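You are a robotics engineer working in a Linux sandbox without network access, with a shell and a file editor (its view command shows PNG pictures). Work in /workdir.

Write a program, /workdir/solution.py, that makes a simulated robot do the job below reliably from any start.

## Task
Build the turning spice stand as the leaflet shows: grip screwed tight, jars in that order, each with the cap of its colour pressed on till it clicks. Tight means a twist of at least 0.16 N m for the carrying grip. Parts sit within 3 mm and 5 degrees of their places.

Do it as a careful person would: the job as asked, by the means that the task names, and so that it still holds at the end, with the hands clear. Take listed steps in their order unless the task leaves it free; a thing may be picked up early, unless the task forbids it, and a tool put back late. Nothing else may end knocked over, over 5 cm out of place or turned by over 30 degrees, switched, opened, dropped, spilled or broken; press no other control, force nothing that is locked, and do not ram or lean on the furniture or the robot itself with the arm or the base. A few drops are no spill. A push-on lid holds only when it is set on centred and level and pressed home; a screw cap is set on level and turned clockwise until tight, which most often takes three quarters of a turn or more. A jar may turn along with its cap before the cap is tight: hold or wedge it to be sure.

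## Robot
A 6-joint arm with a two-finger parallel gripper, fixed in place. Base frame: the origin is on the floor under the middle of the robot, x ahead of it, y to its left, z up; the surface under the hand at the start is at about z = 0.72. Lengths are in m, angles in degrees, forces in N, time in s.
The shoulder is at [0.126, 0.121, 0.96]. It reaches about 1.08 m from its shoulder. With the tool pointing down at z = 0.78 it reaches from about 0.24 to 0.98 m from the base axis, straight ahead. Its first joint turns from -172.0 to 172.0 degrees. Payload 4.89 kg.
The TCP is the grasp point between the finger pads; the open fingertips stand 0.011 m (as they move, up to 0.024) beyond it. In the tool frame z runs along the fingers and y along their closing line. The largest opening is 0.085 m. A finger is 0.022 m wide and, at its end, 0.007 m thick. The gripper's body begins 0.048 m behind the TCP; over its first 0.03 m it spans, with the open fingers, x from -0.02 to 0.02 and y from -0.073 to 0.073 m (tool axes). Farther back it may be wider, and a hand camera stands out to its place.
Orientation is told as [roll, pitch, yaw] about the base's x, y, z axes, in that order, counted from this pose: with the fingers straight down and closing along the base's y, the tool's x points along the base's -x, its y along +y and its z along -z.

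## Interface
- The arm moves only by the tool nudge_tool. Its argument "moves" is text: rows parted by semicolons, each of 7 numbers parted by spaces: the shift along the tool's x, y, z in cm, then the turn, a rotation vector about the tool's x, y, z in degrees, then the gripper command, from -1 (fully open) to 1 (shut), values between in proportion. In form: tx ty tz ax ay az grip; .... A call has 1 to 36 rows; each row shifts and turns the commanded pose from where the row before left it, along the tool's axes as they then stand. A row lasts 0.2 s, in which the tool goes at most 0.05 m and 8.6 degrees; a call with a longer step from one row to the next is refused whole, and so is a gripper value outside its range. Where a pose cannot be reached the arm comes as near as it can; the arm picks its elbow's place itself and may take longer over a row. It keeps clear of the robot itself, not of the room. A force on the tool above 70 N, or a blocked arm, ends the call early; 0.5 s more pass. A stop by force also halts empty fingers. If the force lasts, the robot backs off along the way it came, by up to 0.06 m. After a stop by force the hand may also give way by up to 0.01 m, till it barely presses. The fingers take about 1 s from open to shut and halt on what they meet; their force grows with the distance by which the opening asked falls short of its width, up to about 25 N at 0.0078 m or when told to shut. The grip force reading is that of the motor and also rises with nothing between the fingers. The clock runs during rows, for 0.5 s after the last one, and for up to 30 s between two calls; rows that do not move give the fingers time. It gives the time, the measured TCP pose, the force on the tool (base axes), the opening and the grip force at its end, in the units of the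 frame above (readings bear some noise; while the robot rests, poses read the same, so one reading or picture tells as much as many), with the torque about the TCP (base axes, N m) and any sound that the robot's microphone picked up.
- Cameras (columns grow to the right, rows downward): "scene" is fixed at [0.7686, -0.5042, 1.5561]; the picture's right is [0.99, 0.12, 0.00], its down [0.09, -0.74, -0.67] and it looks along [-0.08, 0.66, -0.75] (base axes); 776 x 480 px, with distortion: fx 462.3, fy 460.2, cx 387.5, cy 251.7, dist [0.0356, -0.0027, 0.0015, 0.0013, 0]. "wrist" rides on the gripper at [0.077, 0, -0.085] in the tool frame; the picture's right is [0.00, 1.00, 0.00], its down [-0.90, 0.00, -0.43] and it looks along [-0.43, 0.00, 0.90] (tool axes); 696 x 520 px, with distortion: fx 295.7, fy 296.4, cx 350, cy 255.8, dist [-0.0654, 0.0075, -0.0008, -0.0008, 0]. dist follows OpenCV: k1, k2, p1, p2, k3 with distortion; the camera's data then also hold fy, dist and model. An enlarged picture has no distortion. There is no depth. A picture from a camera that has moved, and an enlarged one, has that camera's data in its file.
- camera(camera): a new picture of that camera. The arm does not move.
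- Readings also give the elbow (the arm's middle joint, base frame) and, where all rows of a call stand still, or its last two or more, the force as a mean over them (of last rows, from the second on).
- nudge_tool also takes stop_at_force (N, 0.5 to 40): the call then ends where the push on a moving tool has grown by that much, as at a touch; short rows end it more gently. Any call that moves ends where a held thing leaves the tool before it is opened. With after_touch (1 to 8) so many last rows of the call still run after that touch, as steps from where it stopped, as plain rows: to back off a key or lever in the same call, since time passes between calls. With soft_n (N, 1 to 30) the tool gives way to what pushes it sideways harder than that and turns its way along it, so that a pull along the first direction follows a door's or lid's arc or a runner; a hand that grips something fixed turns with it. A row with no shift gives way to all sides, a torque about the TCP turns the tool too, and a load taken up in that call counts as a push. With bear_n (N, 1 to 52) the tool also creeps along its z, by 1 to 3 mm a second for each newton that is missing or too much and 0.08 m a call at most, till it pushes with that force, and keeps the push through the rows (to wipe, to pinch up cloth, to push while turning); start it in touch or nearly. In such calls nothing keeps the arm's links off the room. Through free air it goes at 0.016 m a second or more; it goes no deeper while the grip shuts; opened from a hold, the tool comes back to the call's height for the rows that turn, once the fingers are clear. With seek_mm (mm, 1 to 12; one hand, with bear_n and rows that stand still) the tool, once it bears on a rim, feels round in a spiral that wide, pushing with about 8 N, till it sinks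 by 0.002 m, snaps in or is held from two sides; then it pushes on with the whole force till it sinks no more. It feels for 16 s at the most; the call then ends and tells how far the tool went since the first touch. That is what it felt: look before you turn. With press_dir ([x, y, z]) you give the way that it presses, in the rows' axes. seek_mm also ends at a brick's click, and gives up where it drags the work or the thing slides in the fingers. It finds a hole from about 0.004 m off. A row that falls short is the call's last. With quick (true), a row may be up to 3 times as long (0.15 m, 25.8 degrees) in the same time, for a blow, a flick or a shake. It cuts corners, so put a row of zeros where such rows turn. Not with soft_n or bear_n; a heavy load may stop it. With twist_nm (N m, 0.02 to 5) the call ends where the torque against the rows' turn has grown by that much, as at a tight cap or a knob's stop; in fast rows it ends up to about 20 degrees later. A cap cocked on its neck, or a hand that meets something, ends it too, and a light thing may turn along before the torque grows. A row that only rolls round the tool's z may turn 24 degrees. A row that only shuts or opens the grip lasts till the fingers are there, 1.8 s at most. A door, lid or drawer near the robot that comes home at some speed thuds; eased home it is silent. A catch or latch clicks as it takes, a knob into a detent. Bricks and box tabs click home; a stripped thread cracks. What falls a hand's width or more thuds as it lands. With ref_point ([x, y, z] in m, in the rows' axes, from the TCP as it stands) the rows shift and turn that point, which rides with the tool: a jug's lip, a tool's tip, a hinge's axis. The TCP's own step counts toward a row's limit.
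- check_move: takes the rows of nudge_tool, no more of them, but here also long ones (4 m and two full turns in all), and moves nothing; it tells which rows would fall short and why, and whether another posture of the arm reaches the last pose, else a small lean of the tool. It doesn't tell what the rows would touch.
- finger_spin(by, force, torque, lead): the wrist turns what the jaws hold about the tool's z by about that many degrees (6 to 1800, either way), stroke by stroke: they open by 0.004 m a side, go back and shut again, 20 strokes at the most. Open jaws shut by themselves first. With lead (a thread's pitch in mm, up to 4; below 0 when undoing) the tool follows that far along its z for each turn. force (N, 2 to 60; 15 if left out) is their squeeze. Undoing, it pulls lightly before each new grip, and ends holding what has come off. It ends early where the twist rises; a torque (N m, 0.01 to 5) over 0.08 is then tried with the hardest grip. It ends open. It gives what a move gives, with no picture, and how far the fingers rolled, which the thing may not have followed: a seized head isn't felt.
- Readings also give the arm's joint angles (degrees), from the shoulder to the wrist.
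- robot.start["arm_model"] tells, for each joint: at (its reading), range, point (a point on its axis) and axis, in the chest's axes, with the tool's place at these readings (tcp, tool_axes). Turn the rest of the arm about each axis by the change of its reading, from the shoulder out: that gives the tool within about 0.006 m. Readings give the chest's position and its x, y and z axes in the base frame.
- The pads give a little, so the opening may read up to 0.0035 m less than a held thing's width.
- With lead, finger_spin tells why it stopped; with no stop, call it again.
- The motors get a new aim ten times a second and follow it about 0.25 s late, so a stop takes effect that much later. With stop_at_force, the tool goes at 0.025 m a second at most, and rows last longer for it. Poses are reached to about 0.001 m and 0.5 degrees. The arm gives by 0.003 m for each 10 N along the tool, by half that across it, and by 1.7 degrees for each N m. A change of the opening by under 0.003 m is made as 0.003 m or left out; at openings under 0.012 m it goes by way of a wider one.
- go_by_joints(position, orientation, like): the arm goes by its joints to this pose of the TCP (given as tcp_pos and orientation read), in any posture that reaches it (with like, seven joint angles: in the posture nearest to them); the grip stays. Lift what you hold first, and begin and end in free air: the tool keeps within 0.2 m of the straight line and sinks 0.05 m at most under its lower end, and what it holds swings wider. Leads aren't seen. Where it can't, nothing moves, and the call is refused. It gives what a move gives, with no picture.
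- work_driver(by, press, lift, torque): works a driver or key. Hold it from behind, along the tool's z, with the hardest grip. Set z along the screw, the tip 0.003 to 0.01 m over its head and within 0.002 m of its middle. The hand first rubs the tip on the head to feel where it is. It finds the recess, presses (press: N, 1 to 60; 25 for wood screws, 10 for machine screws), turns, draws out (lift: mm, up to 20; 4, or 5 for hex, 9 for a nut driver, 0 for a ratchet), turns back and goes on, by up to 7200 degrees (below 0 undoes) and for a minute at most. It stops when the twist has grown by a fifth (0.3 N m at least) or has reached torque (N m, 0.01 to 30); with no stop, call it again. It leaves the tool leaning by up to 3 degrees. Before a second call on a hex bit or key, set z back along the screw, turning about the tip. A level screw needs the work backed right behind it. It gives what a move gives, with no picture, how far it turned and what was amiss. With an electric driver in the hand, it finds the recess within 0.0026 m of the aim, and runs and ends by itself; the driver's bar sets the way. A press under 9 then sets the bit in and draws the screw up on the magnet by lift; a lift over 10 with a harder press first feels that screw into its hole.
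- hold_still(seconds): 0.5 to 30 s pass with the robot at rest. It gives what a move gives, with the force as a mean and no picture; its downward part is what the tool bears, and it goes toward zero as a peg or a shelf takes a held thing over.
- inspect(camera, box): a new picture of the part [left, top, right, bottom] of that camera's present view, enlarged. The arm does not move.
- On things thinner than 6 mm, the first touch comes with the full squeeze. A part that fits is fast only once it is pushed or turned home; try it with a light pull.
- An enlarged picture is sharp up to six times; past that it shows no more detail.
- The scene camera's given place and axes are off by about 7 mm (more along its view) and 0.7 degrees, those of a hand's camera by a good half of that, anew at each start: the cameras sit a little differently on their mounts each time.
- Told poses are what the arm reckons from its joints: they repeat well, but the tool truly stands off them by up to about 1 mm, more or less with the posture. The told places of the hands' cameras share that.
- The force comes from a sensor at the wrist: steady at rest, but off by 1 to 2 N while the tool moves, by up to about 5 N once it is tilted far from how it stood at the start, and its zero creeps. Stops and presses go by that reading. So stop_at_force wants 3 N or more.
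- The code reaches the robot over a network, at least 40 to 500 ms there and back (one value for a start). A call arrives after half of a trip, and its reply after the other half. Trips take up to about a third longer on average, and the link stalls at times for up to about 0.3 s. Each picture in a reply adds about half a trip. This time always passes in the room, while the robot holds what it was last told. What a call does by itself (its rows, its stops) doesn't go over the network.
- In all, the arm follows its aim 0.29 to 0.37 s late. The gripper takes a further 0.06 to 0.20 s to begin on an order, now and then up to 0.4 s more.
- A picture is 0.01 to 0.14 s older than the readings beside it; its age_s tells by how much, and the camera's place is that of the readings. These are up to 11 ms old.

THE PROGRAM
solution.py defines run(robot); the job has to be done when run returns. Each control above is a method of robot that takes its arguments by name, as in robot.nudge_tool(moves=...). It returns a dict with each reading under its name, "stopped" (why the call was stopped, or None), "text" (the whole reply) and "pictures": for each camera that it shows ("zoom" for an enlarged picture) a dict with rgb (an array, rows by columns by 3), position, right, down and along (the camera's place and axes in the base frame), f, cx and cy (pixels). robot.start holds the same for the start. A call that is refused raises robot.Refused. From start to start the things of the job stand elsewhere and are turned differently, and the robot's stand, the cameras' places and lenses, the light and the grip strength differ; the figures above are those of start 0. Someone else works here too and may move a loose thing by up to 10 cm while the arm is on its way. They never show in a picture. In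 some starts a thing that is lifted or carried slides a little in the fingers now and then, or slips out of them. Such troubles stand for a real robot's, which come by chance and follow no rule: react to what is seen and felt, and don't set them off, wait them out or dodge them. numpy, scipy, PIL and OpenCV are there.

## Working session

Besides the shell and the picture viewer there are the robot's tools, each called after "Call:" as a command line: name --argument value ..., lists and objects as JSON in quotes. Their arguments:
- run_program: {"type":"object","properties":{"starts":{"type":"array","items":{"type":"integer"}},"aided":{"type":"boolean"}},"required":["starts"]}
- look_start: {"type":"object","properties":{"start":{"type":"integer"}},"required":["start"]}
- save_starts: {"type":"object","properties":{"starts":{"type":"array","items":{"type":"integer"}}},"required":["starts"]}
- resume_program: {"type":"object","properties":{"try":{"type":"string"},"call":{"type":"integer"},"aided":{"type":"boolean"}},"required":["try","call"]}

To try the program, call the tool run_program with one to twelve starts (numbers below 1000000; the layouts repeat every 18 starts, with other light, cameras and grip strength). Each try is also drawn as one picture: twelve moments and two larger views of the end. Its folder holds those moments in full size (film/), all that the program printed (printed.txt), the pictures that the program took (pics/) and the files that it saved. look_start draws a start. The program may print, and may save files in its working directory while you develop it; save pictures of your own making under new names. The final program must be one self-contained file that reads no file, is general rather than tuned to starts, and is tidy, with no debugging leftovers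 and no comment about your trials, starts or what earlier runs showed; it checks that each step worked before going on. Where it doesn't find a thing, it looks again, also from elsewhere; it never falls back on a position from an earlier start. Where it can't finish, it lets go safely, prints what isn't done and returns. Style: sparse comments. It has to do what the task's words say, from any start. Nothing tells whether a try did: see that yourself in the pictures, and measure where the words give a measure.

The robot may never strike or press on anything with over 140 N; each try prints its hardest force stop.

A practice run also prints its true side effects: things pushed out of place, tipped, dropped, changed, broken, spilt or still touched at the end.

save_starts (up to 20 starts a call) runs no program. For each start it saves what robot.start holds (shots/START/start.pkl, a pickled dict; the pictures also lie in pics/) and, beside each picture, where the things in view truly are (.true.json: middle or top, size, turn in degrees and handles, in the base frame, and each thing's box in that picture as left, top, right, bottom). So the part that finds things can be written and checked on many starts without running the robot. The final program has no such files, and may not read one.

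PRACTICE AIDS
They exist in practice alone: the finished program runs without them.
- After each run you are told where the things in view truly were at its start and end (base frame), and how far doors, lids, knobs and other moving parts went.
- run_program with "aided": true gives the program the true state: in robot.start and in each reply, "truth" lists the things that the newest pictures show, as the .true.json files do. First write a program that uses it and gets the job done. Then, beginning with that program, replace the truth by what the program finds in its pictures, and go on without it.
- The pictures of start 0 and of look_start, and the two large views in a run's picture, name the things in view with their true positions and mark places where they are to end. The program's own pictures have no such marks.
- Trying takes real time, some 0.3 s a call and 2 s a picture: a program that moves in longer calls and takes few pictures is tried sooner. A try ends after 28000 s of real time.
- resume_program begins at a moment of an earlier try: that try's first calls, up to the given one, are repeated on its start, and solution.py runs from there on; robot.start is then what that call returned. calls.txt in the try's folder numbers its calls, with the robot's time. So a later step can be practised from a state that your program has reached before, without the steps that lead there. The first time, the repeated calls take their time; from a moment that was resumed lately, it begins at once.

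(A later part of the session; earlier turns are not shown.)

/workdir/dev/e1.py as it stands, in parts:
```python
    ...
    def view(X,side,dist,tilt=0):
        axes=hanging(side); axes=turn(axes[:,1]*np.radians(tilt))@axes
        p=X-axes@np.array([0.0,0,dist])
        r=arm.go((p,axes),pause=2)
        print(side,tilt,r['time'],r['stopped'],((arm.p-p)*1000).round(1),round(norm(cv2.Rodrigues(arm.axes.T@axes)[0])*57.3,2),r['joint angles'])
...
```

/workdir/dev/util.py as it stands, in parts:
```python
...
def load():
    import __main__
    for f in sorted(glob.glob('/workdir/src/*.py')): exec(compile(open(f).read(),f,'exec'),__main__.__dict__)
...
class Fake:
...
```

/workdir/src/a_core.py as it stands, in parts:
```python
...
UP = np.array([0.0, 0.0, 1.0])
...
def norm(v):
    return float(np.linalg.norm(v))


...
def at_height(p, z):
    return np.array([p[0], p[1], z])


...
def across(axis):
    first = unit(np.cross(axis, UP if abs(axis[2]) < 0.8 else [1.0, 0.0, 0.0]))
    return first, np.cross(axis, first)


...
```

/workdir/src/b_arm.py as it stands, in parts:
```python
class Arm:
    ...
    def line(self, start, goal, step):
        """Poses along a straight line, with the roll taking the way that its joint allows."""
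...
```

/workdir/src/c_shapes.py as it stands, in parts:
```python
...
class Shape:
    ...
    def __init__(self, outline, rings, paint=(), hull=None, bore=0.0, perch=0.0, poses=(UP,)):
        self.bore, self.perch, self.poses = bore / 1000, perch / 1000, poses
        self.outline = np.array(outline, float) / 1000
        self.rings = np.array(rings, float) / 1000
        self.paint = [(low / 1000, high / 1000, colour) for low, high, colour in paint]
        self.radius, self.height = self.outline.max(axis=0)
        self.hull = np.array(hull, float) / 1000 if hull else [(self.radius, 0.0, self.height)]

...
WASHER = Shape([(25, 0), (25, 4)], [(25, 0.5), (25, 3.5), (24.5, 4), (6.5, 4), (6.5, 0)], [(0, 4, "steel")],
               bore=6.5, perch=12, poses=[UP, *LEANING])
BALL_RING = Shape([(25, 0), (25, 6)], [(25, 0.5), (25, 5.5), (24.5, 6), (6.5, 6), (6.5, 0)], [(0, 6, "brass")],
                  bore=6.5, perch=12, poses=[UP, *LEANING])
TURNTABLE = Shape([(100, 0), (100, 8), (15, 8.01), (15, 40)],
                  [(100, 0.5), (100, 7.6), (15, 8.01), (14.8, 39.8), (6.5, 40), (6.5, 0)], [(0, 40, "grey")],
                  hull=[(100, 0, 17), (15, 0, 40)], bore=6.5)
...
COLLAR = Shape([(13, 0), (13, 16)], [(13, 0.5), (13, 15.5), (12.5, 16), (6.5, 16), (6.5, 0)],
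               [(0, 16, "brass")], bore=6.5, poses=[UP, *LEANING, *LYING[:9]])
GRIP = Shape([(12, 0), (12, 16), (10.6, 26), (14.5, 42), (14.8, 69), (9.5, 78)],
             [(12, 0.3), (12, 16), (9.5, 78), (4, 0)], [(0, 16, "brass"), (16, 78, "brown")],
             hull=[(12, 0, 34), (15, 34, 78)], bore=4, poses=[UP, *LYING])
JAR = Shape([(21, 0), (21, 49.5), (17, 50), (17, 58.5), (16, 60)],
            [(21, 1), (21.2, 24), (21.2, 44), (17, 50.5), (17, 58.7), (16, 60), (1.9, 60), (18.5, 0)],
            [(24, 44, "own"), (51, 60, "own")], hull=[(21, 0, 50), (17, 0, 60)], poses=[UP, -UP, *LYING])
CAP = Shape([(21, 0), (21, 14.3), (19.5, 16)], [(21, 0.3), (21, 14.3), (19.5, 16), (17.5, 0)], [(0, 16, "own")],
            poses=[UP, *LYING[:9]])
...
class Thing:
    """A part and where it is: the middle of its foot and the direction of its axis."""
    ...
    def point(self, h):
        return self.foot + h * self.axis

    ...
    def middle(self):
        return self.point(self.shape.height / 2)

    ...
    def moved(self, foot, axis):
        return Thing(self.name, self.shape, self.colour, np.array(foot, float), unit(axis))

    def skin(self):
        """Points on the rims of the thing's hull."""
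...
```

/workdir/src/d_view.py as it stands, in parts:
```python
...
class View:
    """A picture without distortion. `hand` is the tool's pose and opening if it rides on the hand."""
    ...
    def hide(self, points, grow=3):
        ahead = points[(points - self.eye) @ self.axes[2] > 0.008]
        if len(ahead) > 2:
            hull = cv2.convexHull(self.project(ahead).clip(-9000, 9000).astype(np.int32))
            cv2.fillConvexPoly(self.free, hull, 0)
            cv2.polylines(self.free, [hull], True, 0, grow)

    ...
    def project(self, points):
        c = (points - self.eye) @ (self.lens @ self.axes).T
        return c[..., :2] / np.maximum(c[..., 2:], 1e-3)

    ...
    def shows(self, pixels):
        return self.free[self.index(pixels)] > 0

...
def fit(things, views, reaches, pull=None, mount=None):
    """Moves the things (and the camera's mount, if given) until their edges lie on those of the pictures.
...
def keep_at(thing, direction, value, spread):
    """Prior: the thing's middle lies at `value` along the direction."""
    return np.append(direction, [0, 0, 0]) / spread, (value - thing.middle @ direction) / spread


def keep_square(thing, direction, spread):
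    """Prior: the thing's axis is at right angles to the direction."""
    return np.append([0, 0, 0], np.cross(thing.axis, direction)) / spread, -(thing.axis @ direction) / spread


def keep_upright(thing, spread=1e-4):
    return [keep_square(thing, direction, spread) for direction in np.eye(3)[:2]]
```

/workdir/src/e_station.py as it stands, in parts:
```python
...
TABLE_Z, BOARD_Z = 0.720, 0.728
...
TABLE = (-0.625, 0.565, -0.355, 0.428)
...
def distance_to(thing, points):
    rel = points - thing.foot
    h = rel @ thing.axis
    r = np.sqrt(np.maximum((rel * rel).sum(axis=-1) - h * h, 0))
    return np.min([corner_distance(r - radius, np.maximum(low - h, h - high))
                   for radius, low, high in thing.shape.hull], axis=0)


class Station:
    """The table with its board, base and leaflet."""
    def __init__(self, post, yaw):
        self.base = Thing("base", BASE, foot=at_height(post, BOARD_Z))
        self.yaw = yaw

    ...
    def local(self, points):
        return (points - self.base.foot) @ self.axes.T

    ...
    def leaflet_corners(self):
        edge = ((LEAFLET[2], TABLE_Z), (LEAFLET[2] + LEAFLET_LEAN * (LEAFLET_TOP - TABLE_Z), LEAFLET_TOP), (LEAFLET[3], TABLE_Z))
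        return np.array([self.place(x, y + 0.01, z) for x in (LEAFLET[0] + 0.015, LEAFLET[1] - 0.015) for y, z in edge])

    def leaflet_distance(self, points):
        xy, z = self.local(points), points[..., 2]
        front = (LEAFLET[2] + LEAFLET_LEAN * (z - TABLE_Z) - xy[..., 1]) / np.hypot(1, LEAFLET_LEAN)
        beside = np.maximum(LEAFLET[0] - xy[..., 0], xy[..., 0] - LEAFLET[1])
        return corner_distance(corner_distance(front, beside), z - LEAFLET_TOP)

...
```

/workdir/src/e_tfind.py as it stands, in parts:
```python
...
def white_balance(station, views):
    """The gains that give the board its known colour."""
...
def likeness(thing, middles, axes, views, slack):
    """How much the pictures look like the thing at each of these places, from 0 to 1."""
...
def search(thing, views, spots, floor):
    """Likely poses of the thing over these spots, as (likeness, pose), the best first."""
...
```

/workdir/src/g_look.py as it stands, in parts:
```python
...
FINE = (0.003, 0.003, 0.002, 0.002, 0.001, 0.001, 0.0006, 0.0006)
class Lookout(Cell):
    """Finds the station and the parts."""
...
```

Call:
run_program --starts '[9,10,11,12,13,14,15,16,17]' --aided true

```text
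start 9: the program ran to its end; ended at 137 s after 58 calls; force stops 0; side effects: none; picture: runs/008_start9/film.png
truly, at the start (base frame, m): bearing washer middle [0.729, 0.305, 0.742], turned -45.0 degrees; ball ring middle [0.789, 0.245, 0.743], turned -45.0 degrees; bearing washer middle [0.585, 0.465, 0.742], turned -45.0 degrees; turntable middle [0.362, 0.441, 0.748], turned -41.0 degrees; brass collar middle [0.517, 0.621, 0.733], turned -33.0 degrees; salt jar middle [1.009, -0.111, 0.754], turned -138.0 degrees; pepper jar middle [1.091, -0.066, 0.741], turned 42.0 degrees; chilli jar middle [0.858, 0.088, 0.758], turned -150.0 degrees; curry jar middle [0.883, 0.151, 0.758], turned -45.0 degrees; thyme jar middle [0.833, 0.185, 0.758], turned -45.0 degrees; ginger jar middle [0.882, -0.036, 0.758], turned -50.0 degrees; toothpick jar middle [0.985, 0.104, 0.758], turned 70.0 degrees; carrying grip middle [0.544, 0.575, 0.741], turned 33.0 degrees; white jar cap middle [0.752, -0.035, 0.736], turned 141.0 degrees; black jar cap middle [0.444, 0.219, 0.736], turned 78.0 degrees; red jar cap middle [0.699, -0.122, 0.728], turned -22.0 degrees
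truly, at the end (base frame, m): bearing washer middle [0.729, 0.305, 0.742], turned -45.0 degrees; ball ring middle [0.789, 0.245, 0.743], turned -45.0 degrees; bearing washer middle [0.585, 0.465, 0.742], turned -45.0 degrees; turntable middle [0.362, 0.441, 0.748], turned -41.0 degrees; brass collar middle [0.517, 0.621, 0.733], turned -33.0 degrees; salt jar middle [1.009, -0.111, 0.754], turned -138.0 degrees; pepper jar middle [1.091, -0.066, 0.741], turned 42.0 degrees; chilli jar middle [0.858, 0.088, 0.758], turned -150.0 degrees; curry jar middle [0.883, 0.151, 0.758], turned -45.0 degrees; thyme jar middle [0.833, 0.185, 0.758], turned -45.0 degrees; ginger jar middle [0.882, -0.036, 0.758], turned -50.0 degrees; toothpick jar middle [0.985, 0.104, 0.758], turned 70.0 degrees; carrying grip middle [0.544, 0.575, 0.741], turned 33.0 degrees; white jar cap middle [0.752, -0.035, 0.736], turned 141.0 degrees; black jar cap middle [0.444, 0.219, 0.736], turned 78.0 degrees; red jar cap middle [0.699, -0.122, 0.728], turned -22.0 degrees
-45.68801002346044 136.9

start 10: the program ran to its end; ended at 121 s after 57 calls; force stops 0; side effects: none; picture: runs/008_start10/film.png
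truly, at the start (base frame, m): bearing washer middle [0.764, 0.482, 0.742], turned -45.0 degrees; ball ring middle [0.824, 0.421, 0.743], turned -45.0 degrees; bearing washer middle [0.621, 0.642, 0.742], turned -45.0 degrees; turntable middle [0.389, 0.502, 0.748], turned 12.0 degrees; brass collar middle [0.479, 0.811, 0.736], turned 131.0 degrees; salt jar middle [0.902, 0.243, 0.758], turned 129.0 degrees; pepper jar middle [0.989, 0.337, 0.758], turned -33.0 degrees; chilli jar middle [1.03, 0.182, 0.758], turned -109.0 degrees; curry jar middle [0.896, 0.323, 0.758], turned 137.0 degrees; thyme jar middle [0.839, 0.301, 0.758], turned -45.0 degrees; ginger jar middle [1.111, 0.08, 0.741], turned -133.0 degrees; toothpick jar middle [1.056, 0.264, 0.758], turned -33.0 degrees; carrying grip middle [0.482, 0.739, 0.743], turned -152.0 degrees; white jar cap middle [0.732, 0.065, 0.728], turned -56.0 degrees; black jar cap middle [0.703, 0.151, 0.733], turned 40.0 degrees; red jar cap middle [0.873, 0.121, 0.736], turned 67.0 degrees
truly, at the end (base frame, m): bearing washer middle [0.764, 0.482, 0.742], turned -45.0 degrees; ball ring middle [0.824, 0.421, 0.743], turned -45.0 degrees; bearing washer middle [0.621, 0.642, 0.742], turned -45.0 degrees; turntable middle [0.389, 0.502, 0.748], turned 12.0 degrees; brass collar middle [0.479, 0.811, 0.736], turned 131.0 degrees; salt jar middle [0.902, 0.243, 0.758], turned 129.0 degrees; pepper jar middle [0.989, 0.337, 0.758], turned -33.0 degrees; chilli jar middle [1.03, 0.182, 0.758], turned -109.0 degrees; curry jar middle [0.896, 0.323, 0.758], turned 137.0 degrees; thyme jar middle [0.839, 0.301, 0.758], turned -45.0 degrees; ginger jar middle [1.111, 0.08, 0.741], turned -133.0 degrees; toothpick jar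 middle [1.056, 0.264, 0.758], turned -33.0 degrees; carrying grip middle [0.482, 0.739, 0.743], turned -152.0 degrees; white jar cap middle [0.732, 0.065, 0.728], turned -56.0 degrees; black jar cap middle [0.703, 0.151, 0.733], turned 40.0 degrees; red jar cap middle [0.873, 0.121, 0.736], turned 67.0 degrees
-44.97636710425147 120.8

start 11: the program ran to its end; ended at 91 s after 47 calls; force stops 0; side effects: none; picture: runs/008_start11/film.png
truly, at the start (base frame, m): bearing washer middle [0.729, 0.305, 0.742], turned -45.0 degrees; ball ring middle [0.789, 0.245, 0.743], turned -45.0 degrees; bearing washer middle [0.585, 0.465, 0.742], turned -45.0 degrees; turntable middle [0.391, 0.322, 0.748], turned 132.0 degrees; brass collar middle [0.431, 0.521, 0.736], turned 61.0 degrees; salt jar middle [0.95, -0.02, 0.758], turned -62.0 degrees; pepper jar middle [1.057, 0.011, 0.758], turned -68.0 degrees; chilli jar middle [0.835, 0.002, 0.758], turned 137.0 degrees; curry jar middle [0.871, 0.184, 0.758], turned -174.0 degrees; thyme jar middle [0.648, 0.349, 0.758], turned 113.0 degrees; ginger jar middle [0.993, -0.092, 0.758], turned 62.0 degrees; toothpick jar middle [0.924, 0.107, 0.758], turned -84.0 degrees; carrying grip middle [0.411, 0.579, 0.743], turned 154.0 degrees; white jar cap middle [0.756, -0.037, 0.736], turned -145.0 degrees; black jar cap middle [0.533, 0.249, 0.736], turned -11.0 degrees; red jar cap middle [0.68, -0.113, 0.728], turned 135.0 degrees
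truly, at the end (base frame, m): bearing washer middle [0.729, 0.305, 0.742], turned -45.0 degrees; ball ring middle [0.789, 0.245, 0.743], turned -45.0 degrees; bearing washer middle [0.585, 0.465, 0.742], turned -45.0 degrees; turntable middle [0.391, 0.322, 0.748], turned 132.0 degrees; brass collar middle [0.431, 0.521, 0.736], turned 61.0 degrees; salt jar middle [0.95, -0.02, 0.758], turned -62.0 degrees; pepper jar middle [1.057, 0.011, 0.758], turned -68.0 degrees; chilli jar middle [0.835, 0.002, 0.758], turned 137.0 degrees; curry jar middle [0.871, 0.184, 0.758], turned -174.0 degrees; thyme jar middle [0.648, 0.349, 0.758], turned 113.0 degrees; ginger jar middle [0.993, -0.092, 0.758], turned 62.0 degrees; toothpick jar middle [0.924, 0.107, 0.758], turned -84.0 degrees; carrying grip middle [0.411, 0.579, 0.743], turned 154.0 degrees; white jar cap middle [0.756, -0.037, 0.736], turned -145.0 degrees; black jar cap middle [0.533, 0.249, 0.736], turned -11.0 degrees; red jar cap middle [0.68, -0.113, 0.728], turned 135.0 degrees
-44.839656149014736 90.3

start 12: the program ran to its end; ended at 122 s after 54 calls; force stops 0; side effects: none; picture: runs/008_start12/film.png
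truly, at the start (base frame, m): bearing washer middle [0.552, 0.411, 0.742], turned -45.0 degrees; ball ring middle [0.612, 0.351, 0.743], turned -45.0 degrees; bearing washer middle [0.409, 0.571, 0.742], turned -45.0 degrees; turntable middle [0.215, 0.485, 0.748], turned 151.0 degrees; brass collar middle [0.272, 0.642, 0.736], turned -118.0 degrees; salt jar middle [0.755, 0.102, 0.758], turned -75.0 degrees; pepper jar middle [0.907, 0.13, 0.758], turned 31.0 degrees; chilli jar middle [0.683, 0.129, 0.758], turned -108.0 degrees; curry jar middle [0.71, 0.29, 0.758], turned -20.0 degrees; thyme jar middle [0.626, 0.231, 0.758], turned -45.0 degrees; ginger jar middle [0.77, 0.2, 0.758], turned -135.0 degrees; toothpick jar middle [0.848, -0.016, 0.741], turned -130.0 degrees; carrying grip middle [0.309, 0.863, 0.735], turned 93.0 degrees; white jar cap middle [0.554, -0.054, 0.728], turned -73.0 degrees; black jar cap middle [0.381, 0.097, 0.728], turned 82.0 degrees; red jar cap middle [0.628, 0.017, 0.736], turned -45.0 degrees
truly, at the end (base frame, m): bearing washer middle [0.552, 0.411, 0.742], turned -45.0 degrees; ball ring middle [0.612, 0.351, 0.743], turned -45.0 degrees; bearing washer middle [0.409, 0.571, 0.742], turned -45.0 degrees; turntable middle [0.215, 0.485, 0.748], turned 151.0 degrees; brass collar middle [0.272, 0.642, 0.736], turned -118.0 degrees; salt jar middle [0.755, 0.102, 0.758], turned -75.0 degrees; pepper jar middle [0.907, 0.13, 0.758], turned 31.0 degrees; chilli jar middle [0.683, 0.129, 0.758], turned -108.0 degrees; curry jar middle [0.71, 0.29, 0.758], turned -20.0 degrees; thyme jar middle [0.626, 0.231, 0.758], turned -45.0 degrees; ginger jar middle [0.77, 0.2, 0.758], turned -135.0 degrees; toothpick jar middle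 [0.848, -0.016, 0.741], turned -130.0 degrees; carrying grip middle [0.309, 0.863, 0.735], turned 93.0 degrees; white jar cap middle [0.554, -0.054, 0.728], turned -73.0 degrees; black jar cap middle [0.381, 0.097, 0.728], turned 82.0 degrees; red jar cap middle [0.628, 0.017, 0.736], turned -45.0 degrees
-44.90026519459278 121.3

start 13: the program ran to its end; ended at 109 s after 53 calls; force stops 0; side effects: none; picture: runs/008_start13/film.png
truly, at the start (base frame, m): bearing washer middle [0.729, 0.446, 0.742], turned -45.0 degrees; ball ring middle [0.789, 0.386, 0.743], turned -45.0 degrees; bearing washer middle [0.585, 0.607, 0.742], turned -45.0 degrees; turntable middle [0.321, 0.553, 0.748], turned 139.0 degrees; brass collar middle [0.568, 0.709, 0.733], turned 165.0 degrees; salt jar middle [1.087, 0.245, 0.747], turned 141.0 degrees; pepper jar middle [0.942, 0.296, 0.758], turned 47.0 degrees; chilli jar middle [0.879, 0.146, 0.758], turned -154.0 degrees; curry jar middle [0.631, 0.511, 0.758], turned -127.0 degrees; thyme jar middle [0.799, 0.239, 0.758], turned 40.0 degrees; ginger jar middle [0.959, 0.209, 0.758], turned -167.0 degrees; toothpick jar middle [1.047, 0.115, 0.758], turned 42.0 degrees; carrying grip middle [0.386, 0.714, 0.743], turned -8.0 degrees; white jar cap middle [0.811, -0.076, 0.728], turned -87.0 degrees; black jar cap middle [0.581, 0.12, 0.728], turned -131.0 degrees; red jar cap middle [0.933, 0.024, 0.736], turned -53.0 degrees
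truly, at the end (base frame, m): bearing washer middle [0.729, 0.446, 0.742], turned -45.0 degrees; ball ring middle [0.789, 0.386, 0.743], turned -45.0 degrees; bearing washer middle [0.585, 0.607, 0.742], turned -45.0 degrees; turntable middle [0.321, 0.553, 0.748], turned 139.0 degrees; brass collar middle [0.568, 0.709, 0.733], turned 165.0 degrees; salt jar middle [1.087, 0.245, 0.747], turned 141.0 degrees; pepper jar middle [0.942, 0.296, 0.758], turned 47.0 degrees; chilli jar middle [0.879, 0.146, 0.758], turned -154.0 degrees; curry jar middle [0.631, 0.511, 0.758], turned -127.0 degrees; thyme jar middle [0.799, 0.239, 0.758], turned 40.0 degrees; ginger jar middle [0.959, 0.209, 0.758], turned -167.0 degrees; toothpick jar middle [1.047, 0.115, 0.758], turned 42.0 degrees; carrying grip middle [0.386, 0.714, 0.743], turned -8.0 degrees; white jar cap middle [0.811, -0.076, 0.728], turned -87.0 degrees; black jar cap middle [0.581, 0.12, 0.728], turned -131.0 degrees; red jar cap middle [0.933, 0.024, 0.736], turned -53.0 degrees
-44.861003817957794 108.8

start 14: the program ran to its end; ended at 90 s after 48 calls; force stops 0; side effects: none; picture: runs/008_start14/film.png
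truly, at the start (base frame, m): bearing washer middle [0.658, 0.375, 0.742], turned -45.0 degrees; ball ring middle [0.718, 0.315, 0.743], turned -45.0 degrees; bearing washer middle [0.515, 0.536, 0.742], turned -45.0 degrees; turntable middle [0.336, 0.446, 0.748], turned -68.0 degrees; brass collar middle [0.373, 0.711, 0.736], turned -2.0 degrees; salt jar middle [0.875, 0.193, 0.758], turned -30.0 degrees; pepper jar middle [0.6, -0.005, 0.75], turned -148.0 degrees; chilli jar middle [0.796, 0.171, 0.758], turned 164.0 degrees; curry jar middle [0.81, 0.271, 0.758], turned 42.0 degrees; thyme jar middle [0.699, 0.15, 0.758], turned -122.0 degrees; ginger jar middle [0.973, 0.057, 0.758], turned 155.0 degrees; toothpick jar middle [0.91, 0.013, 0.758], turned -141.0 degrees; carrying grip middle [0.445, 0.578, 0.743], turned 46.0 degrees; white jar cap middle [0.755, 0.057, 0.736], turned -45.0 degrees; black jar cap middle [0.449, 0.068, 0.728], turned -60.0 degrees; red jar cap middle [0.746, -0.074, 0.736], turned -180.0 degrees
truly, at the end (base frame, m): bearing washer middle [0.658, 0.375, 0.742], turned -45.0 degrees; ball ring middle [0.718, 0.315, 0.743], turned -45.0 degrees; bearing washer middle [0.515, 0.536, 0.742], turned -45.0 degrees; turntable middle [0.336, 0.446, 0.748], turned -68.0 degrees; brass collar middle [0.373, 0.711, 0.736], turned -2.0 degrees; salt jar middle [0.875, 0.193, 0.758], turned -30.0 degrees; pepper jar middle [0.6, -0.005, 0.75], turned -148.0 degrees; chilli jar middle [0.796, 0.171, 0.758], turned 164.0 degrees; curry jar middle [0.81, 0.271, 0.758], turned 42.0 degrees; thyme jar middle [0.699, 0.15, 0.758], turned -122.0 degrees; ginger jar middle [0.973, 0.057, 0.758], turned 155.0 degrees; toothpick jar middle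 [0.91, 0.013, 0.758], turned -141.0 degrees; carrying grip middle [0.445, 0.578, 0.743], turned 46.0 degrees; white jar cap middle [0.755, 0.057, 0.736], turned -45.0 degrees; black jar cap middle [0.449, 0.068, 0.728], turned -60.0 degrees; red jar cap middle [0.746, -0.074, 0.736], turned -180.0 degrees
-45.0441473950722 89.6

start 15: the program ran to its end; ended at 101 s after 53 calls; force stops 0; side effects: none; picture: runs/008_start15/film.png
truly, at the start (base frame, m): bearing washer middle [0.658, 0.375, 0.742], turned -45.0 degrees; ball ring middle [0.718, 0.315, 0.743], turned -45.0 degrees; bearing washer middle [0.515, 0.536, 0.742], turned -45.0 degrees; turntable middle [0.315, 0.428, 0.748], turned -79.0 degrees; brass collar middle [0.449, 0.701, 0.728], turned -35.0 degrees; salt jar middle [0.81, 0.117, 0.758], turned 144.0 degrees; pepper jar middle [0.899, 0.174, 0.758], turned 45.0 degrees; chilli jar middle [0.997, 0.075, 0.758], turned 9.0 degrees; curry jar middle [0.536, 0.368, 0.758], turned -108.0 degrees; thyme jar middle [0.598, 0.474, 0.758], turned -60.0 degrees; ginger jar middle [0.915, 0.052, 0.758], turned -70.0 degrees; toothpick jar middle [0.969, -0.043, 0.741], turned -130.0 degrees; carrying grip middle [0.486, 0.61, 0.743], turned -83.0 degrees; white jar cap middle [0.755, 0.057, 0.736], turned -45.0 degrees; black jar cap middle [0.486, 0.315, 0.736], turned 152.0 degrees; red jar cap middle [0.803, -0.121, 0.736], turned -133.0 degrees
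truly, at the end (base frame, m): bearing washer middle [0.658, 0.375, 0.742], turned -45.0 degrees; bearing washer middle [0.515, 0.536, 0.742], turned -45.0 degrees; turntable middle [0.315, 0.428, 0.748], turned -79.0 degrees; brass collar middle [0.449, 0.701, 0.728], turned -35.0 degrees; salt jar middle [0.81, 0.117, 0.758], turned 144.0 degrees; pepper jar middle [0.899, 0.174, 0.758], turned 45.0 degrees; chilli jar middle [0.997, 0.075, 0.758], turned 9.0 degrees; curry jar middle [0.536, 0.368, 0.758], turned -108.0 degrees; thyme jar middle [0.598, 0.474, 0.758], turned -60.0 degrees; ginger jar middle [0.915, 0.052, 0.758], turned -70.0 degrees; toothpick jar middle [0.969, -0.043, 0.741], turned -130.0 degrees; carrying grip middle [0.486, 0.61, 0.743], turned -83.0 degrees; white jar cap middle [0.755, 0.057, 0.736], turned -45.0 degrees; black jar cap middle [0.486, 0.315, 0.736], turned 152.0 degrees; red jar cap middle [0.803, -0.121, 0.736], turned -133.0 degrees; yellow jar cap middle [0.629, 0.082, 0.736], turned 10.0 degrees
-44.99563856454353 101.3

start 16: the program ran to its end; ended at 99 s after 56 calls; force stops 0; side effects: none; picture: runs/008_start16/film.png
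truly, at the start (base frame, m): bearing washer middle [0.729, 0.375, 0.742], turned -45.0 degrees; ball ring middle [0.789, 0.315, 0.743], turned -45.0 degrees; bearing washer middle [0.585, 0.536, 0.742], turned -45.0 degrees; turntable middle [0.33, 0.46, 0.748], turned 144.0 degrees; brass collar middle [0.453, 0.676, 0.736], turned -37.0 degrees; salt jar middle [0.931, 0.089, 0.758], turned 46.0 degrees; pepper jar middle [0.98, 0.281, 0.741], turned 143.0 degrees; chilli jar middle [0.884, 0.132, 0.758], turned -20.0 degrees; curry jar middle [0.85, 0.27, 0.758], turned -103.0 degrees; thyme jar middle [0.643, 0.473, 0.758], turned -37.0 degrees; ginger jar middle [1.075, -0.026, 0.741], turned 49.0 degrees; toothpick jar middle [1.027, 0.113, 0.758], turned -157.0 degrees; carrying grip middle [0.605, 0.605, 0.738], turned 42.0 degrees; white jar cap middle [0.814, -0.009, 0.736], turned -134.0 degrees; black jar cap middle [0.677, 0.064, 0.736], turned -91.0 degrees; red jar cap middle [0.696, -0.026, 0.728], turned -4.0 degrees
truly, at the end (base frame, m): bearing washer middle [0.729, 0.375, 0.742], turned -45.0 degrees; ball ring middle [0.789, 0.315, 0.743], turned -45.0 degrees; bearing washer middle [0.585, 0.536, 0.742], turned -45.0 degrees; turntable middle [0.33, 0.46, 0.748], turned 144.0 degrees; brass collar middle [0.453, 0.676, 0.736], turned -37.0 degrees; salt jar middle [0.931, 0.089, 0.758], turned 46.0 degrees; pepper jar middle [0.98, 0.281, 0.741], turned 143.0 degrees; chilli jar middle [0.884, 0.132, 0.758], turned -20.0 degrees; curry jar middle [0.85, 0.27, 0.758], turned -103.0 degrees; thyme jar middle [0.643, 0.473, 0.758], turned -37.0 degrees; ginger jar middle [1.075, -0.026, 0.741], turned 49.0 degrees; toothpick jar middle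 [1.027, 0.113, 0.758], turned -157.0 degrees; carrying grip middle [0.605, 0.605, 0.738], turned 42.0 degrees; white jar cap middle [0.814, -0.009, 0.736], turned -134.0 degrees; black jar cap middle [0.677, 0.064, 0.736], turned -91.0 degrees; red jar cap middle [0.696, -0.026, 0.728], turned -4.0 degrees
-44.9285209956103 98.5

start 17: the program ran to its end; ended at 116 s after 57 calls; force stops 0; side effects: none; picture: runs/008_start17/film.png
truly, at the start (base frame, m): bearing washer middle [0.623, 0.411, 0.742], turned -45.0 degrees; ball ring middle [0.683, 0.351, 0.743], turned -45.0 degrees; bearing washer middle [0.479, 0.571, 0.742], turned -45.0 degrees; turntable middle [0.24, 0.535, 0.748], turned 48.0 degrees; brass collar middle [0.534, 0.692, 0.728], turned -162.0 degrees; salt jar middle [0.679, 0.14, 0.758], turned 170.0 degrees; pepper jar middle [0.875, 0.166, 0.758], turned 8.0 degrees; chilli jar middle [0.916, 0.106, 0.758], turned -117.0 degrees; curry jar middle [0.721, 0.294, 0.758], turned 156.0 degrees; thyme jar middle [0.697, 0.231, 0.758], turned -45.0 degrees; ginger jar middle [0.81, 0.021, 0.758], turned -150.0 degrees; toothpick jar middle [0.896, -0.049, 0.741], turned -135.0 degrees; carrying grip middle [0.324, 0.7, 0.743], turned -116.0 degrees; white jar cap middle [0.72, 0.092, 0.736], turned -45.0 degrees; black jar cap middle [0.331, 0.316, 0.734], turned -156.0 degrees; red jar cap middle [0.734, 0.002, 0.736], turned 35.0 degrees
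truly, at the end (base frame, m): bearing washer middle [0.623, 0.411, 0.742], turned -45.0 degrees; ball ring middle [0.683, 0.351, 0.743], turned -45.0 degrees; bearing washer middle [0.479, 0.571, 0.742], turned -45.0 degrees; turntable middle [0.24, 0.535, 0.748], turned 48.0 degrees; brass collar middle [0.534, 0.692, 0.728], turned -162.0 degrees; salt jar middle [0.679, 0.14, 0.758], turned 170.0 degrees; pepper jar middle [0.875, 0.166, 0.758], turned 8.0 degrees; chilli jar middle [0.916, 0.106, 0.758], turned -117.0 degrees; curry jar middle [0.721, 0.294, 0.758], turned 156.0 degrees; thyme jar middle [0.697, 0.231, 0.758], turned -45.0 degrees; ginger jar middle [0.81, 0.021, 0.758], turned -150.0 degrees; toothpick jar middle [0.896, -0.049, 0.741], turned -135.0 degrees; white jar cap middle [0.72, 0.092, 0.736], turned -45.0 degrees; black jar cap middle [0.331, 0.316, 0.734], turned -156.0 degrees; red jar cap middle [0.734, 0.002, 0.736], turned 35.0 degrees; yellow jar cap middle [0.409, 0.355, 0.736], turned -143.0 degrees
-44.87328215297202 116.2
```

```bash
cd /workdir && cat >> dev/util.py <<'E'
def recorded(s,folder=None):
    import __main__ as M
    d=pickle.load(open(f"/workdir/runs/{folder or ('007' if s<9 else '008')}_start{s}/log.pkl",'rb'))
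    c=M.Lookout(Fake(s));c.station=M.Station(d['post'],d['yaw']);c.station.base.foot=d['post'];c.mount=d['mount'];G={}
    for l in d['log']:
        v=M.View(l['pic'],(l['p'],l['axes'],l['width']),c.mount);v.truth=l['truth'];G.setdefault(l['tag'],[]).append(v)
        if l['tag']!='cal': v.hide(c.station.leaflet_corners(),1)
    c.gain=M.white_balance(c.station,G['round'])
    for vs in G.values():
        for v in vs: v.gain=c.gain
    T={}
    for v in G['round']:
        for o in v.truth: T[o['name']+(str(c.station.local(np.array(o['centre']))[0]<-.15) if 'washer' in o['name'] else '')]=o
    return c,G,list(T.values())
E
cat >> src/g_look.py <<'E'

    def floor(self, points):
        return self.station.floor(points)

    def spots(self, known):
        """A grid over the part of the table that these known things leave free."""
        x, y = np.meshgrid(np.arange(*TABLE[:2], 0.005), np.arange(*TABLE[2:], 0.005))
        spots = self.station.base.foot + np.column_stack([x.ravel(), y.ravel()]) @ self.station.axes
        free = self.station.leaflet_distance(spots) > 0.008
        for thing in known:
            free &= distance_to(thing, at_height(spots, thing.middle[2])) > 0.005
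        return spots[free]

    def settle(self, thing, views, reaches):
        """Fits the thing to the pictures; one that stands flat is set upright on what bears it."""
        start, lean = thing.middle, across(thing.axis)
        quality = fit([thing], views, reaches, lambda t: [keep_at(t, UP, start[2], 0.004)] +
                      [keep_square(t, direction, 0.3) for direction in lean])[0]
        if thing.shape.twin and thing.axis[2] < 0:
            thing.foot, thing.axis = thing.point(thing.shape.height), -thing.axis
        levels = np.array([TABLE_Z, BOARD_Z, BOARD_Z + thing.shape.perch])
        level = levels[np.abs(levels + thing.shape.height / 2 - thing.middle[2]).argmin()]
        if thing.tilt < 7 and abs(thing.foot[2] - level) < 0.003:
            stood = thing.moved(at_height(thing.middle, level), UP)
            if (found := self.fit_standing(stood, views, reaches[2:])) > quality - 0.1:
                thing.foot, thing.axis, quality = stood.foot, UP, found
        return np.sqrt(quality * likeness(thing, thing.middle[None], thing.axis[None], views, 0.0008)[0])

    def fit_standing(self, thing, views, reaches):
        height = thing.middle[2]
        return fit([thing], views, reaches, lambda t: keep_upright(t) + [keep_at(t, UP, height, 0.0001)])[0]

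    def candidates(self, thing, views, spots):
        found = []
        for merit, pose in search(thing, views, spots, self.floor)[:5]:
            near = [view for view in views if view.shows(view.project(pose.skin())).mean() > 0.3]
            score = self.settle(pose, near, FINE[:6])
            found.append((score, pose))
        return sorted(found, key=lambda entry: -entry[0])
E
python3 - <<'E'
s=open('/workdir/src/a_core.py').read()
s=s.replace('''    return np.array([p[0], p[1], z])
''','''    return np.concatenate([p[..., :2], np.full_like(p[..., :1], z)], axis=-1)
''')
open('/workdir/src/a_core.py','w').write(s)
s=open('/workdir/src/e_station.py').read()
s=s.replace('at_height(post, BOARD_Z)','at_height(np.array([*post[:2], 0.0]), BOARD_Z)')
open('/workdir/src/e_station.py','w').write(s)
s=open('/workdir/src/c_shapes.py').read()
s=s.replace('''        self.hull = np.array''','''        self.twin = len(outline) == 2
        self.hull = np.array''')
open('/workdir/src/c_shapes.py','w').write(s)
E
cat > dev/t7.py <<'E'
from util import *;load()
import sys,time
JARS=dict(blue='toothpick',orange='ginger',green='thyme',yellow='curry',red='chilli',black='pepper',white='salt')
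for s in map(int,sys.argv[1:]):
    c,G,TR=recorded(s);V=G['round'];known=[c.station.base];t0=time.time();line=[]
    T=[Thing('turntable',TURNTABLE),Thing('bearing washer',WASHER),Thing('ball ring',BALL_RING),Thing('brass collar',COLLAR),Thing('carrying grip',GRIP)]+[Thing(n+' jar',JAR,k) for k,n in JARS.items()]+[Thing(k+' jar cap',CAP,k) for k in JARS]
    for t in T:
        F=c.candidates(t,V,c.spots(known));tr=[o for o in TR if o['name']==t.name]
        if t.shape is TURNTABLE: known.append(F[0][1])
        good=[];bad=[]
        for q,f in F:
            d,o=min([(norm(f.middle-o['centre'])*1000,o['tilt']) for o in tr]+[(9e3,0)])
            (good if (d<6 and abs(f.tilt-o)<15 or not tr and norm(f.middle-F[0][1].middle)<.004 and f.tilt<30) else bad).append((q,d,f.tilt-o,f))
        g=good[0] if good else (0,0,0);b=bad[0] if bad else (0,0,0)
        if g[0]<b[0]+.15 or g[0]<.5 or (tr and (g[1]>2.5 or abs(g[2])>4)): line.append(f"{t.name}{[o['tilt'] for o in tr]} {g[0]:.2f} ({g[1]:.1f}mm {g[2]:.0f}) vs {b[0]:.2f} ({b[1]:.0f}mm {b[2]:.0f})")
    print(s,f'{time.time()-t0:.0f}s','; '.join(line),flush=True)
E
export OMP_NUM_THREADS=1 OPENBLAS_NUM_THREADS=1; (python3 dev/t7.py 0 1 2 3 4 5 6 7 8 > dev/o1.txt 2>&1 &  python3 dev/t7.py 9 10 11 12 13 14 15 16 17 > dev/o2.txt 2>&1; wait); cat dev/o1.txt dev/o2.txt
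```

```text
0 21s bearing washer[0, 0] 0.66 (0.9mm 0) vs 0.59 (380mm 46); ball ring[0] 0.61 (0.8mm 12) vs 0.41 (390mm 10); ginger jar[14] 0.51 (2.6mm -5) vs 0.37 (4mm 147); thyme jar[0] 0.54 (0.2mm 0) vs 0.40 (5mm 164); pepper jar[69] 0.52 (0.3mm -1) vs 0.43 (597mm 104); orange jar cap[] 0.62 (9000.0mm 0) vs 0.52 (9000mm 44); green jar cap[] 0.68 (9000.0mm 0) vs 0.54 (9000mm 36); red jar cap[0] 0.66 (1.0mm 0) vs 0.51 (3mm 41)
1 23s turntable[0] 0.00 (0.0mm 0) vs 0.45 (8mm 4); bearing washer[0, 0] 0.43 (2.3mm 0) vs 0.69 (243mm 44); ball ring[0] 0.55 (3.8mm 3) vs 0.40 (208mm 14); brass collar[0] 0.00 (0.0mm 0) vs 0.41 (6mm 9); carrying grip[88] 0.35 (4.7mm 5) vs 0.32 (6mm 5); toothpick jar[0] 0.36 (1.8mm 0) vs 0.35 (3mm 171); ginger jar[90] 0.00 (0.0mm 0) vs 0.40 (8mm -8); thyme jar[0] 0.40 (2.9mm 0) vs 0.30 (234mm 167); curry jar[0] 0.40 (0.4mm 0) vs 0.35 (177mm 159); chilli jar[0] 0.42 (5.5mm 0) vs 0.39 (7mm 0); pepper jar[0] 0.49 (3.4mm 1) vs 0.41 (6mm 177); salt jar[0] 0.00 (0.0mm 0) vs 0.55 (7mm 6); blue jar cap[] 0.58 (9000.0mm 6) vs 0.44 (9000mm 30); orange jar cap[] 0.53 (9000.0mm 0) vs 0.41 (9000mm 32); green jar cap[] 0.49 (9000.0mm 0) vs 0.42 (9000mm 18); yellow jar cap[] 0.50 (9000.0mm 2) vs 0.30 (9000mm 95); red jar cap[0] 0.56 (5.3mm 3) vs 0.43 (198mm 5); black jar cap[12] 0.53 (5.8mm 2) vs 0.52 (429mm -2); white jar cap[0] 0.45 (3.9mm 0) vs 0.50 (255mm 20)
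2 23s carrying grip[88] 0.49 (1.1mm 1) vs 0.00 (0mm 0); thyme jar[0] 0.52 (1.6mm 0) vs 0.40 (4mm 176); curry jar[0] 0.59 (2.9mm 8) vs 0.45 (329mm 174); chilli jar[0] 0.52 (1.2mm 0) vs 0.39 (5mm 168); salt jar[79] 0.55 (1.4mm 2) vs 0.43 (448mm 82); orange jar cap[] 0.73 (9000.0mm 0) vs 0.59 (9000mm 174); red jar cap[20] 0.61 (1.1mm -0) vs 0.49 (4mm 145); white jar cap[0] 0.65 (1.5mm 0) vs 0.55 (5mm 28)
3 22s bearing washer[0, 0] 0.65 (0.5mm 0) vs 0.60 (398mm 46); brass collar[34] 0.47 (2.7mm -8) vs 0.39 (66mm -10); toothpick jar[0] 0.52 (3.6mm 5) vs 0.42 (106mm 8); thyme jar[0] 0.54 (1.3mm 0) vs 0.43 (301mm 166); chilli jar[0] 0.51 (1.9mm 7) vs 0.40 (6mm 169); pepper jar[0] 0.45 (2.7mm 0) vs 0.50 (215mm 0)
4 21s brass collar[34] 0.62 (1.0mm -5) vs 0.36 (8mm -14); carrying grip[88] 0.48 (1.2mm 0) vs 0.28 (881mm -75); toothpick jar[0] 0.52 (2.0mm 0) vs 0.41 (198mm 164); ginger jar[90] 0.47 (1.5mm -1) vs 0.30 (380mm 88); thyme jar[0] 0.54 (1.2mm 6) vs 0.34 (272mm 159); curry jar[0] 0.54 (1.9mm 7) vs 0.42 (6mm 167); chilli jar[0] 0.56 (3.5mm 7) vs 0.38 (4mm 172); pepper jar[0] 0.54 (2.0mm 0) vs 0.40 (3mm 179); orange jar cap[] 0.65 (9000.0mm 0) vs 0.50 (9000mm 168); green jar cap[] 0.61 (9000.0mm 0) vs 0.50 (9000mm 27); yellow jar cap[] 0.63 (9000.0mm 4) vs 0.50 (9000mm 36); red jar cap[0] 0.67 (1.4mm 0) vs 0.53 (3mm 30); black jar cap[0] 0.64 (1.3mm 0) vs 0.53 (2mm 32)
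5 24s toothpick jar[90] 0.49 (1.3mm 0) vs 0.37 (315mm 73); pepper jar[0] 0.58 (1.0mm 0) vs 0.49 (5mm 175); salt jar[0] 0.68 (4.2mm 6) vs 0.50 (6mm 171); black jar cap[0] 0.66 (0.6mm 0) vs 0.57 (2mm 18)
6 21s ball ring[0] 0.69 (0.5mm 9) vs 0.51 (118mm 42); brass collar[31] 0.45 (3.5mm -7) vs 0.25 (563mm 5); toothpick jar[0] 0.57 (0.8mm 0) vs 0.45 (420mm 158); ginger jar[0] 0.59 (2.6mm 5) vs 0.41 (3mm 175); blue jar cap[] 0.69 (9000.0mm 0) vs 0.58 (9000mm 43); orange jar cap[] 0.66 (9000.0mm 0) vs 0.52 (9000mm 32); green jar cap[] 0.65 (9000.0mm 0) vs 0.53 (9000mm 42); yellow jar cap[] 0.63 (9000.0mm 0) vs 0.53 (9000mm 36); black jar cap[0] 0.68 (0.4mm 0) vs 0.57 (2mm 16)
7 21s bearing washer[0, 0] 0.72 (1.8mm 0) vs 0.70 (288mm 46); ball ring[0] 0.71 (2.9mm 0) vs 0.46 (206mm 11); carrying grip[88] 0.47 (2.0mm -3) vs 0.00 (0mm 0); toothpick jar[0] 0.50 (5.0mm 9) vs 0.44 (190mm 163); ginger jar[0] 0.57 (1.1mm 5) vs 0.31 (171mm 178); thyme jar[0] 0.54 (2.4mm 5) vs 0.40 (344mm 167); chilli jar[0] 0.57 (1.9mm 4) vs 0.42 (5mm 172); pepper jar[0] 0.61 (2.4mm 0) vs 0.51 (2mm 173); orange jar cap[] 0.61 (9000.0mm 0) vs 0.49 (9000mm 42); red jar cap[0] 0.66 (1.5mm 0) vs 0.52 (2mm 32); white jar cap[0] 0.68 (2.1mm 0) vs 0.62 (2mm 178)
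8 22s bearing washer[0, 0] 0.62 (0.8mm 0) vs 0.68 (245mm 46); toothpick jar[0] 0.49 (2.4mm 0) vs 0.42 (3mm 173); ginger jar[13] 0.56 (4.6mm -7) vs 0.38 (5mm 163); thyme jar[0] 0.54 (3.5mm 4) vs 0.36 (3mm 169); chilli jar[0] 0.54 (1.5mm 0) vs 0.40 (303mm 163); pepper jar[0] 0.52 (1.3mm 0) vs 0.45 (5mm 175); salt jar[0] 0.48 (2.0mm 0) vs 0.34 (3mm 174); green jar cap[] 0.57 (9000.0mm 0) vs 0.49 (9000mm 40); yellow jar cap[] 0.59 (9000.0mm 0) vs 0.48 (9000mm 142); red jar cap[12] 0.61 (2.7mm -1) vs 0.51 (3mm 155)
9 21s carrying grip[77] 0.46 (1.9mm 2) vs 0.30 (581mm -70); toothpick jar[0] 0.50 (1.1mm 0) vs 0.43 (368mm 170); thyme jar[0] 0.53 (0.5mm 0) vs 0.41 (355mm 163); curry jar[0] 0.47 (1.2mm 0) vs 0.35 (404mm 167); pepper jar[90] 0.52 (2.9mm -1) vs 0.33 (367mm 77); salt jar[13] 0.00 (0.0mm 0) vs 0.42 (8mm -4); blue jar cap[] 0.70 (9000.0mm 0) vs 0.56 (9000mm 41); orange jar cap[] 0.54 (9000.0mm 0) vs 0.44 (9000mm 12); green jar cap[] 0.63 (9000.0mm 22) vs 0.51 (9000mm 30); red jar cap[0] 0.63 (1.4mm 0) vs 0.50 (1mm 18); black jar cap[0] 0.65 (0.8mm 0) vs 0.52 (1mm 18)
10 23s bearing washer[0, 0] 0.71 (1.1mm 0) vs 0.64 (399mm 45); carrying grip[88] 0.49 (1.2mm 1) vs 0.00 (0mm 0); toothpick jar[0] 0.57 (3.7mm 8) vs 0.51 (8mm 169); thyme jar[0] 0.55 (2.3mm 0) vs 0.43 (375mm 166); curry jar[0] 0.56 (2.7mm 5) vs 0.36 (136mm 160); chilli jar[0] 0.60 (2.7mm 5) vs 0.44 (1mm 177); salt jar[0] 0.58 (1.8mm 0) vs 0.45 (5mm 177)
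11 22s carrying grip[86] 0.48 (1.5mm 2) vs 0.29 (895mm -84); toothpick jar[0] 0.48 (5.0mm 8) vs 0.48 (367mm 159); ginger jar[0] 0.56 (2.3mm 7) vs 0.41 (3mm 173); thyme jar[0] 0.49 (3.2mm 7) vs 0.35 (464mm 162); curry jar[0] 0.55 (3.8mm 8) vs 0.36 (6mm 164); chilli jar[0] 0.54 (2.7mm 4) vs 0.33 (4mm 171); pepper jar[0] 0.55 (2.8mm 5) vs 0.51 (6mm 173); salt jar[0] 0.54 (1.7mm 0) vs 0.42 (3mm 175); blue jar cap[] 0.60 (9000.0mm 15) vs 0.59 (9000mm 18); yellow jar cap[] 0.58 (9000.0mm 0) vs 0.47 (9000mm 17)
12 23s turntable[0] 0.48 (3.7mm 0) vs 0.24 (70mm 5); bearing washer[0, 0] 0.52 (3.9mm 0) vs 0.62 (369mm 45); ball ring[0] 0.55 (4.9mm 8) vs 0.38 (276mm 13); brass collar[0] 0.41 (2.1mm 0) vs 0.24 (279mm 29); carrying grip[86] 0.42 (4.0mm 7) vs 0.00 (0mm 0); toothpick jar[90] 0.41 (4.7mm -4) vs 0.33 (167mm -85); ginger jar[0] 0.00 (0.0mm 0) vs 0.43 (9mm 13); thyme jar[0] 0.43 (4.5mm 7) vs 0.36 (5mm 170); curry jar[0] 0.00 (0.0mm 0) vs 0.53 (6mm 3); chilli jar[0] 0.48 (5.9mm 6) vs 0.33 (7mm 164); pepper jar[0] 0.00 (0.0mm 0) vs 0.47 (8mm 10); salt jar[0] 0.00 (0.0mm 0) vs 0.42 (6mm 2); blue jar cap[] 0.51 (9000.0mm 8) vs 0.44 (9000mm 14); orange jar cap[] 0.51 (9000.0mm 3) vs 0.46 (9000mm 17); green jar cap[] 0.52 (9000.0mm 3) vs 0.39 (9000mm 151); yellow jar cap[] 0.54 (9000.0mm 2) vs 0.43 (9000mm 23); red jar cap[0] 0.46 (2.4mm 0) vs 0.44 (3mm 20); black jar cap[0] 0.59 (3.2mm 7) vs 0.43 (5mm 36); white jar cap[0] 0.51 (3.8mm 0) vs 0.29 (643mm 24)
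13 23s turntable[0] 0.48 (2.1mm 0) vs 0.25 (63mm 9); bearing washer[0, 0] 0.57 (2.1mm 9) vs 0.46 (531mm 28); ball ring[0] 0.62 (3.0mm 0) vs 0.37 (206mm 7); brass collar[30] 0.39 (5.2mm -0) vs 0.41 (8mm -5); carrying grip[88] 0.50 (2.8mm 1) vs 0.00 (0mm 0); toothpick jar[0] 0.46 (2.1mm 0) vs 0.31 (233mm 159); ginger jar[0] 0.48 (3.7mm 3) vs 0.37 (4mm 171); thyme jar[0] 0.42 (2.0mm 0) vs 0.37 (2mm 170); curry jar[0] 0.49 (5.7mm 11) vs 0.42 (2mm 171); chilli jar[0] 0.42 (0.9mm 0) vs 0.32 (135mm 172); pepper jar[0] 0.49 (0.8mm 0) vs 0.47 (2mm 174); salt jar[76] 0.45 (2.2mm -1) vs 0.44 (421mm 98); blue jar cap[] 0.52 (9000.0mm 0) vs 0.46 (9000mm 22); orange jar cap[] 0.48 (9000.0mm 0) vs 0.46 (9000mm 171); yellow jar cap[] 0.58 (9000.0mm 0) vs 0.46 (9000mm 10); red jar cap[0] 0.48 (1.5mm 10) vs 0.42 (4mm 158); black jar cap[0] 0.58 (4.4mm 0) vs 0.51 (5mm 20); white jar cap[0] 0.53 (4.3mm 12) vs 0.46 (8mm 10)
14 22s carrying grip[88] 0.48 (1.3mm 0) vs 0.00 (0mm 0); toothpick jar[0] 0.54 (1.7mm 0) vs 0.44 (7mm 169); ginger jar[0] 0.55 (2.5mm 5) vs 0.36 (6mm 168); thyme jar[0] 0.55 (2.8mm 5) vs 0.44 (256mm 173); pepper jar[0] 0.60 (1.0mm 0) vs 0.52 (4mm 178); salt jar[0] 0.61 (0.5mm 0) vs 0.50 (2mm 176); black jar cap[0] 0.63 (0.8mm 0) vs 0.51 (4mm 137)
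15 23s brass collar[0] 0.73 (1.4mm 4) vs 0.28 (638mm 15); toothpick jar[90] 0.44 (2.4mm -7) vs 0.40 (138mm 68); curry jar[0] 0.54 (1.4mm 0) vs 0.49 (9mm 21); chilli jar[0] 0.54 (0.1mm 0) vs 0.39 (4mm 168); red jar cap[0] 0.62 (1.1mm 0) vs 0.54 (4mm 32); black jar cap[0] 0.64 (1.1mm 0) vs 0.51 (437mm 8)
16 21s carrying grip[97] 0.49 (1.5mm 5) vs 0.31 (2mm -18); toothpick jar[0] 0.53 (0.8mm 0) vs 0.41 (383mm 165); ginger jar[90] 0.49 (1.1mm 0) vs 0.25 (309mm -79); thyme jar[0] 0.43 (2.7mm 10) vs 0.34 (11mm 38); curry jar[0] 0.48 (3.7mm 8) vs 0.36 (4mm 168); chilli jar[0] 0.45 (2.7mm 0) vs 0.33 (1mm 177); pepper jar[90] 0.45 (3.5mm -1) vs 0.34 (385mm 73); salt jar[0] 0.49 (1.4mm 4) vs 0.37 (4mm 177); orange jar cap[] 0.54 (9000.0mm 13) vs 0.40 (9000mm 86); green jar cap[] 0.58 (9000.0mm 0) vs 0.49 (9000mm 174); yellow jar cap[] 0.53 (9000.0mm 0) vs 0.41 (9000mm 44); red jar cap[0] 0.57 (1.8mm 0) vs 0.48 (3mm 20); black jar cap[0] 0.00 (0.0mm 0) vs 0.51 (3mm 19)
17 25s bearing washer[0, 0] 0.72 (1.0mm 0) vs 0.58 (373mm 45); thyme jar[0] 0.55 (2.7mm 6) vs 0.39 (7mm 167); black jar cap[18] 0.48 (5.7mm -6) vs 0.46 (565mm -11)
```

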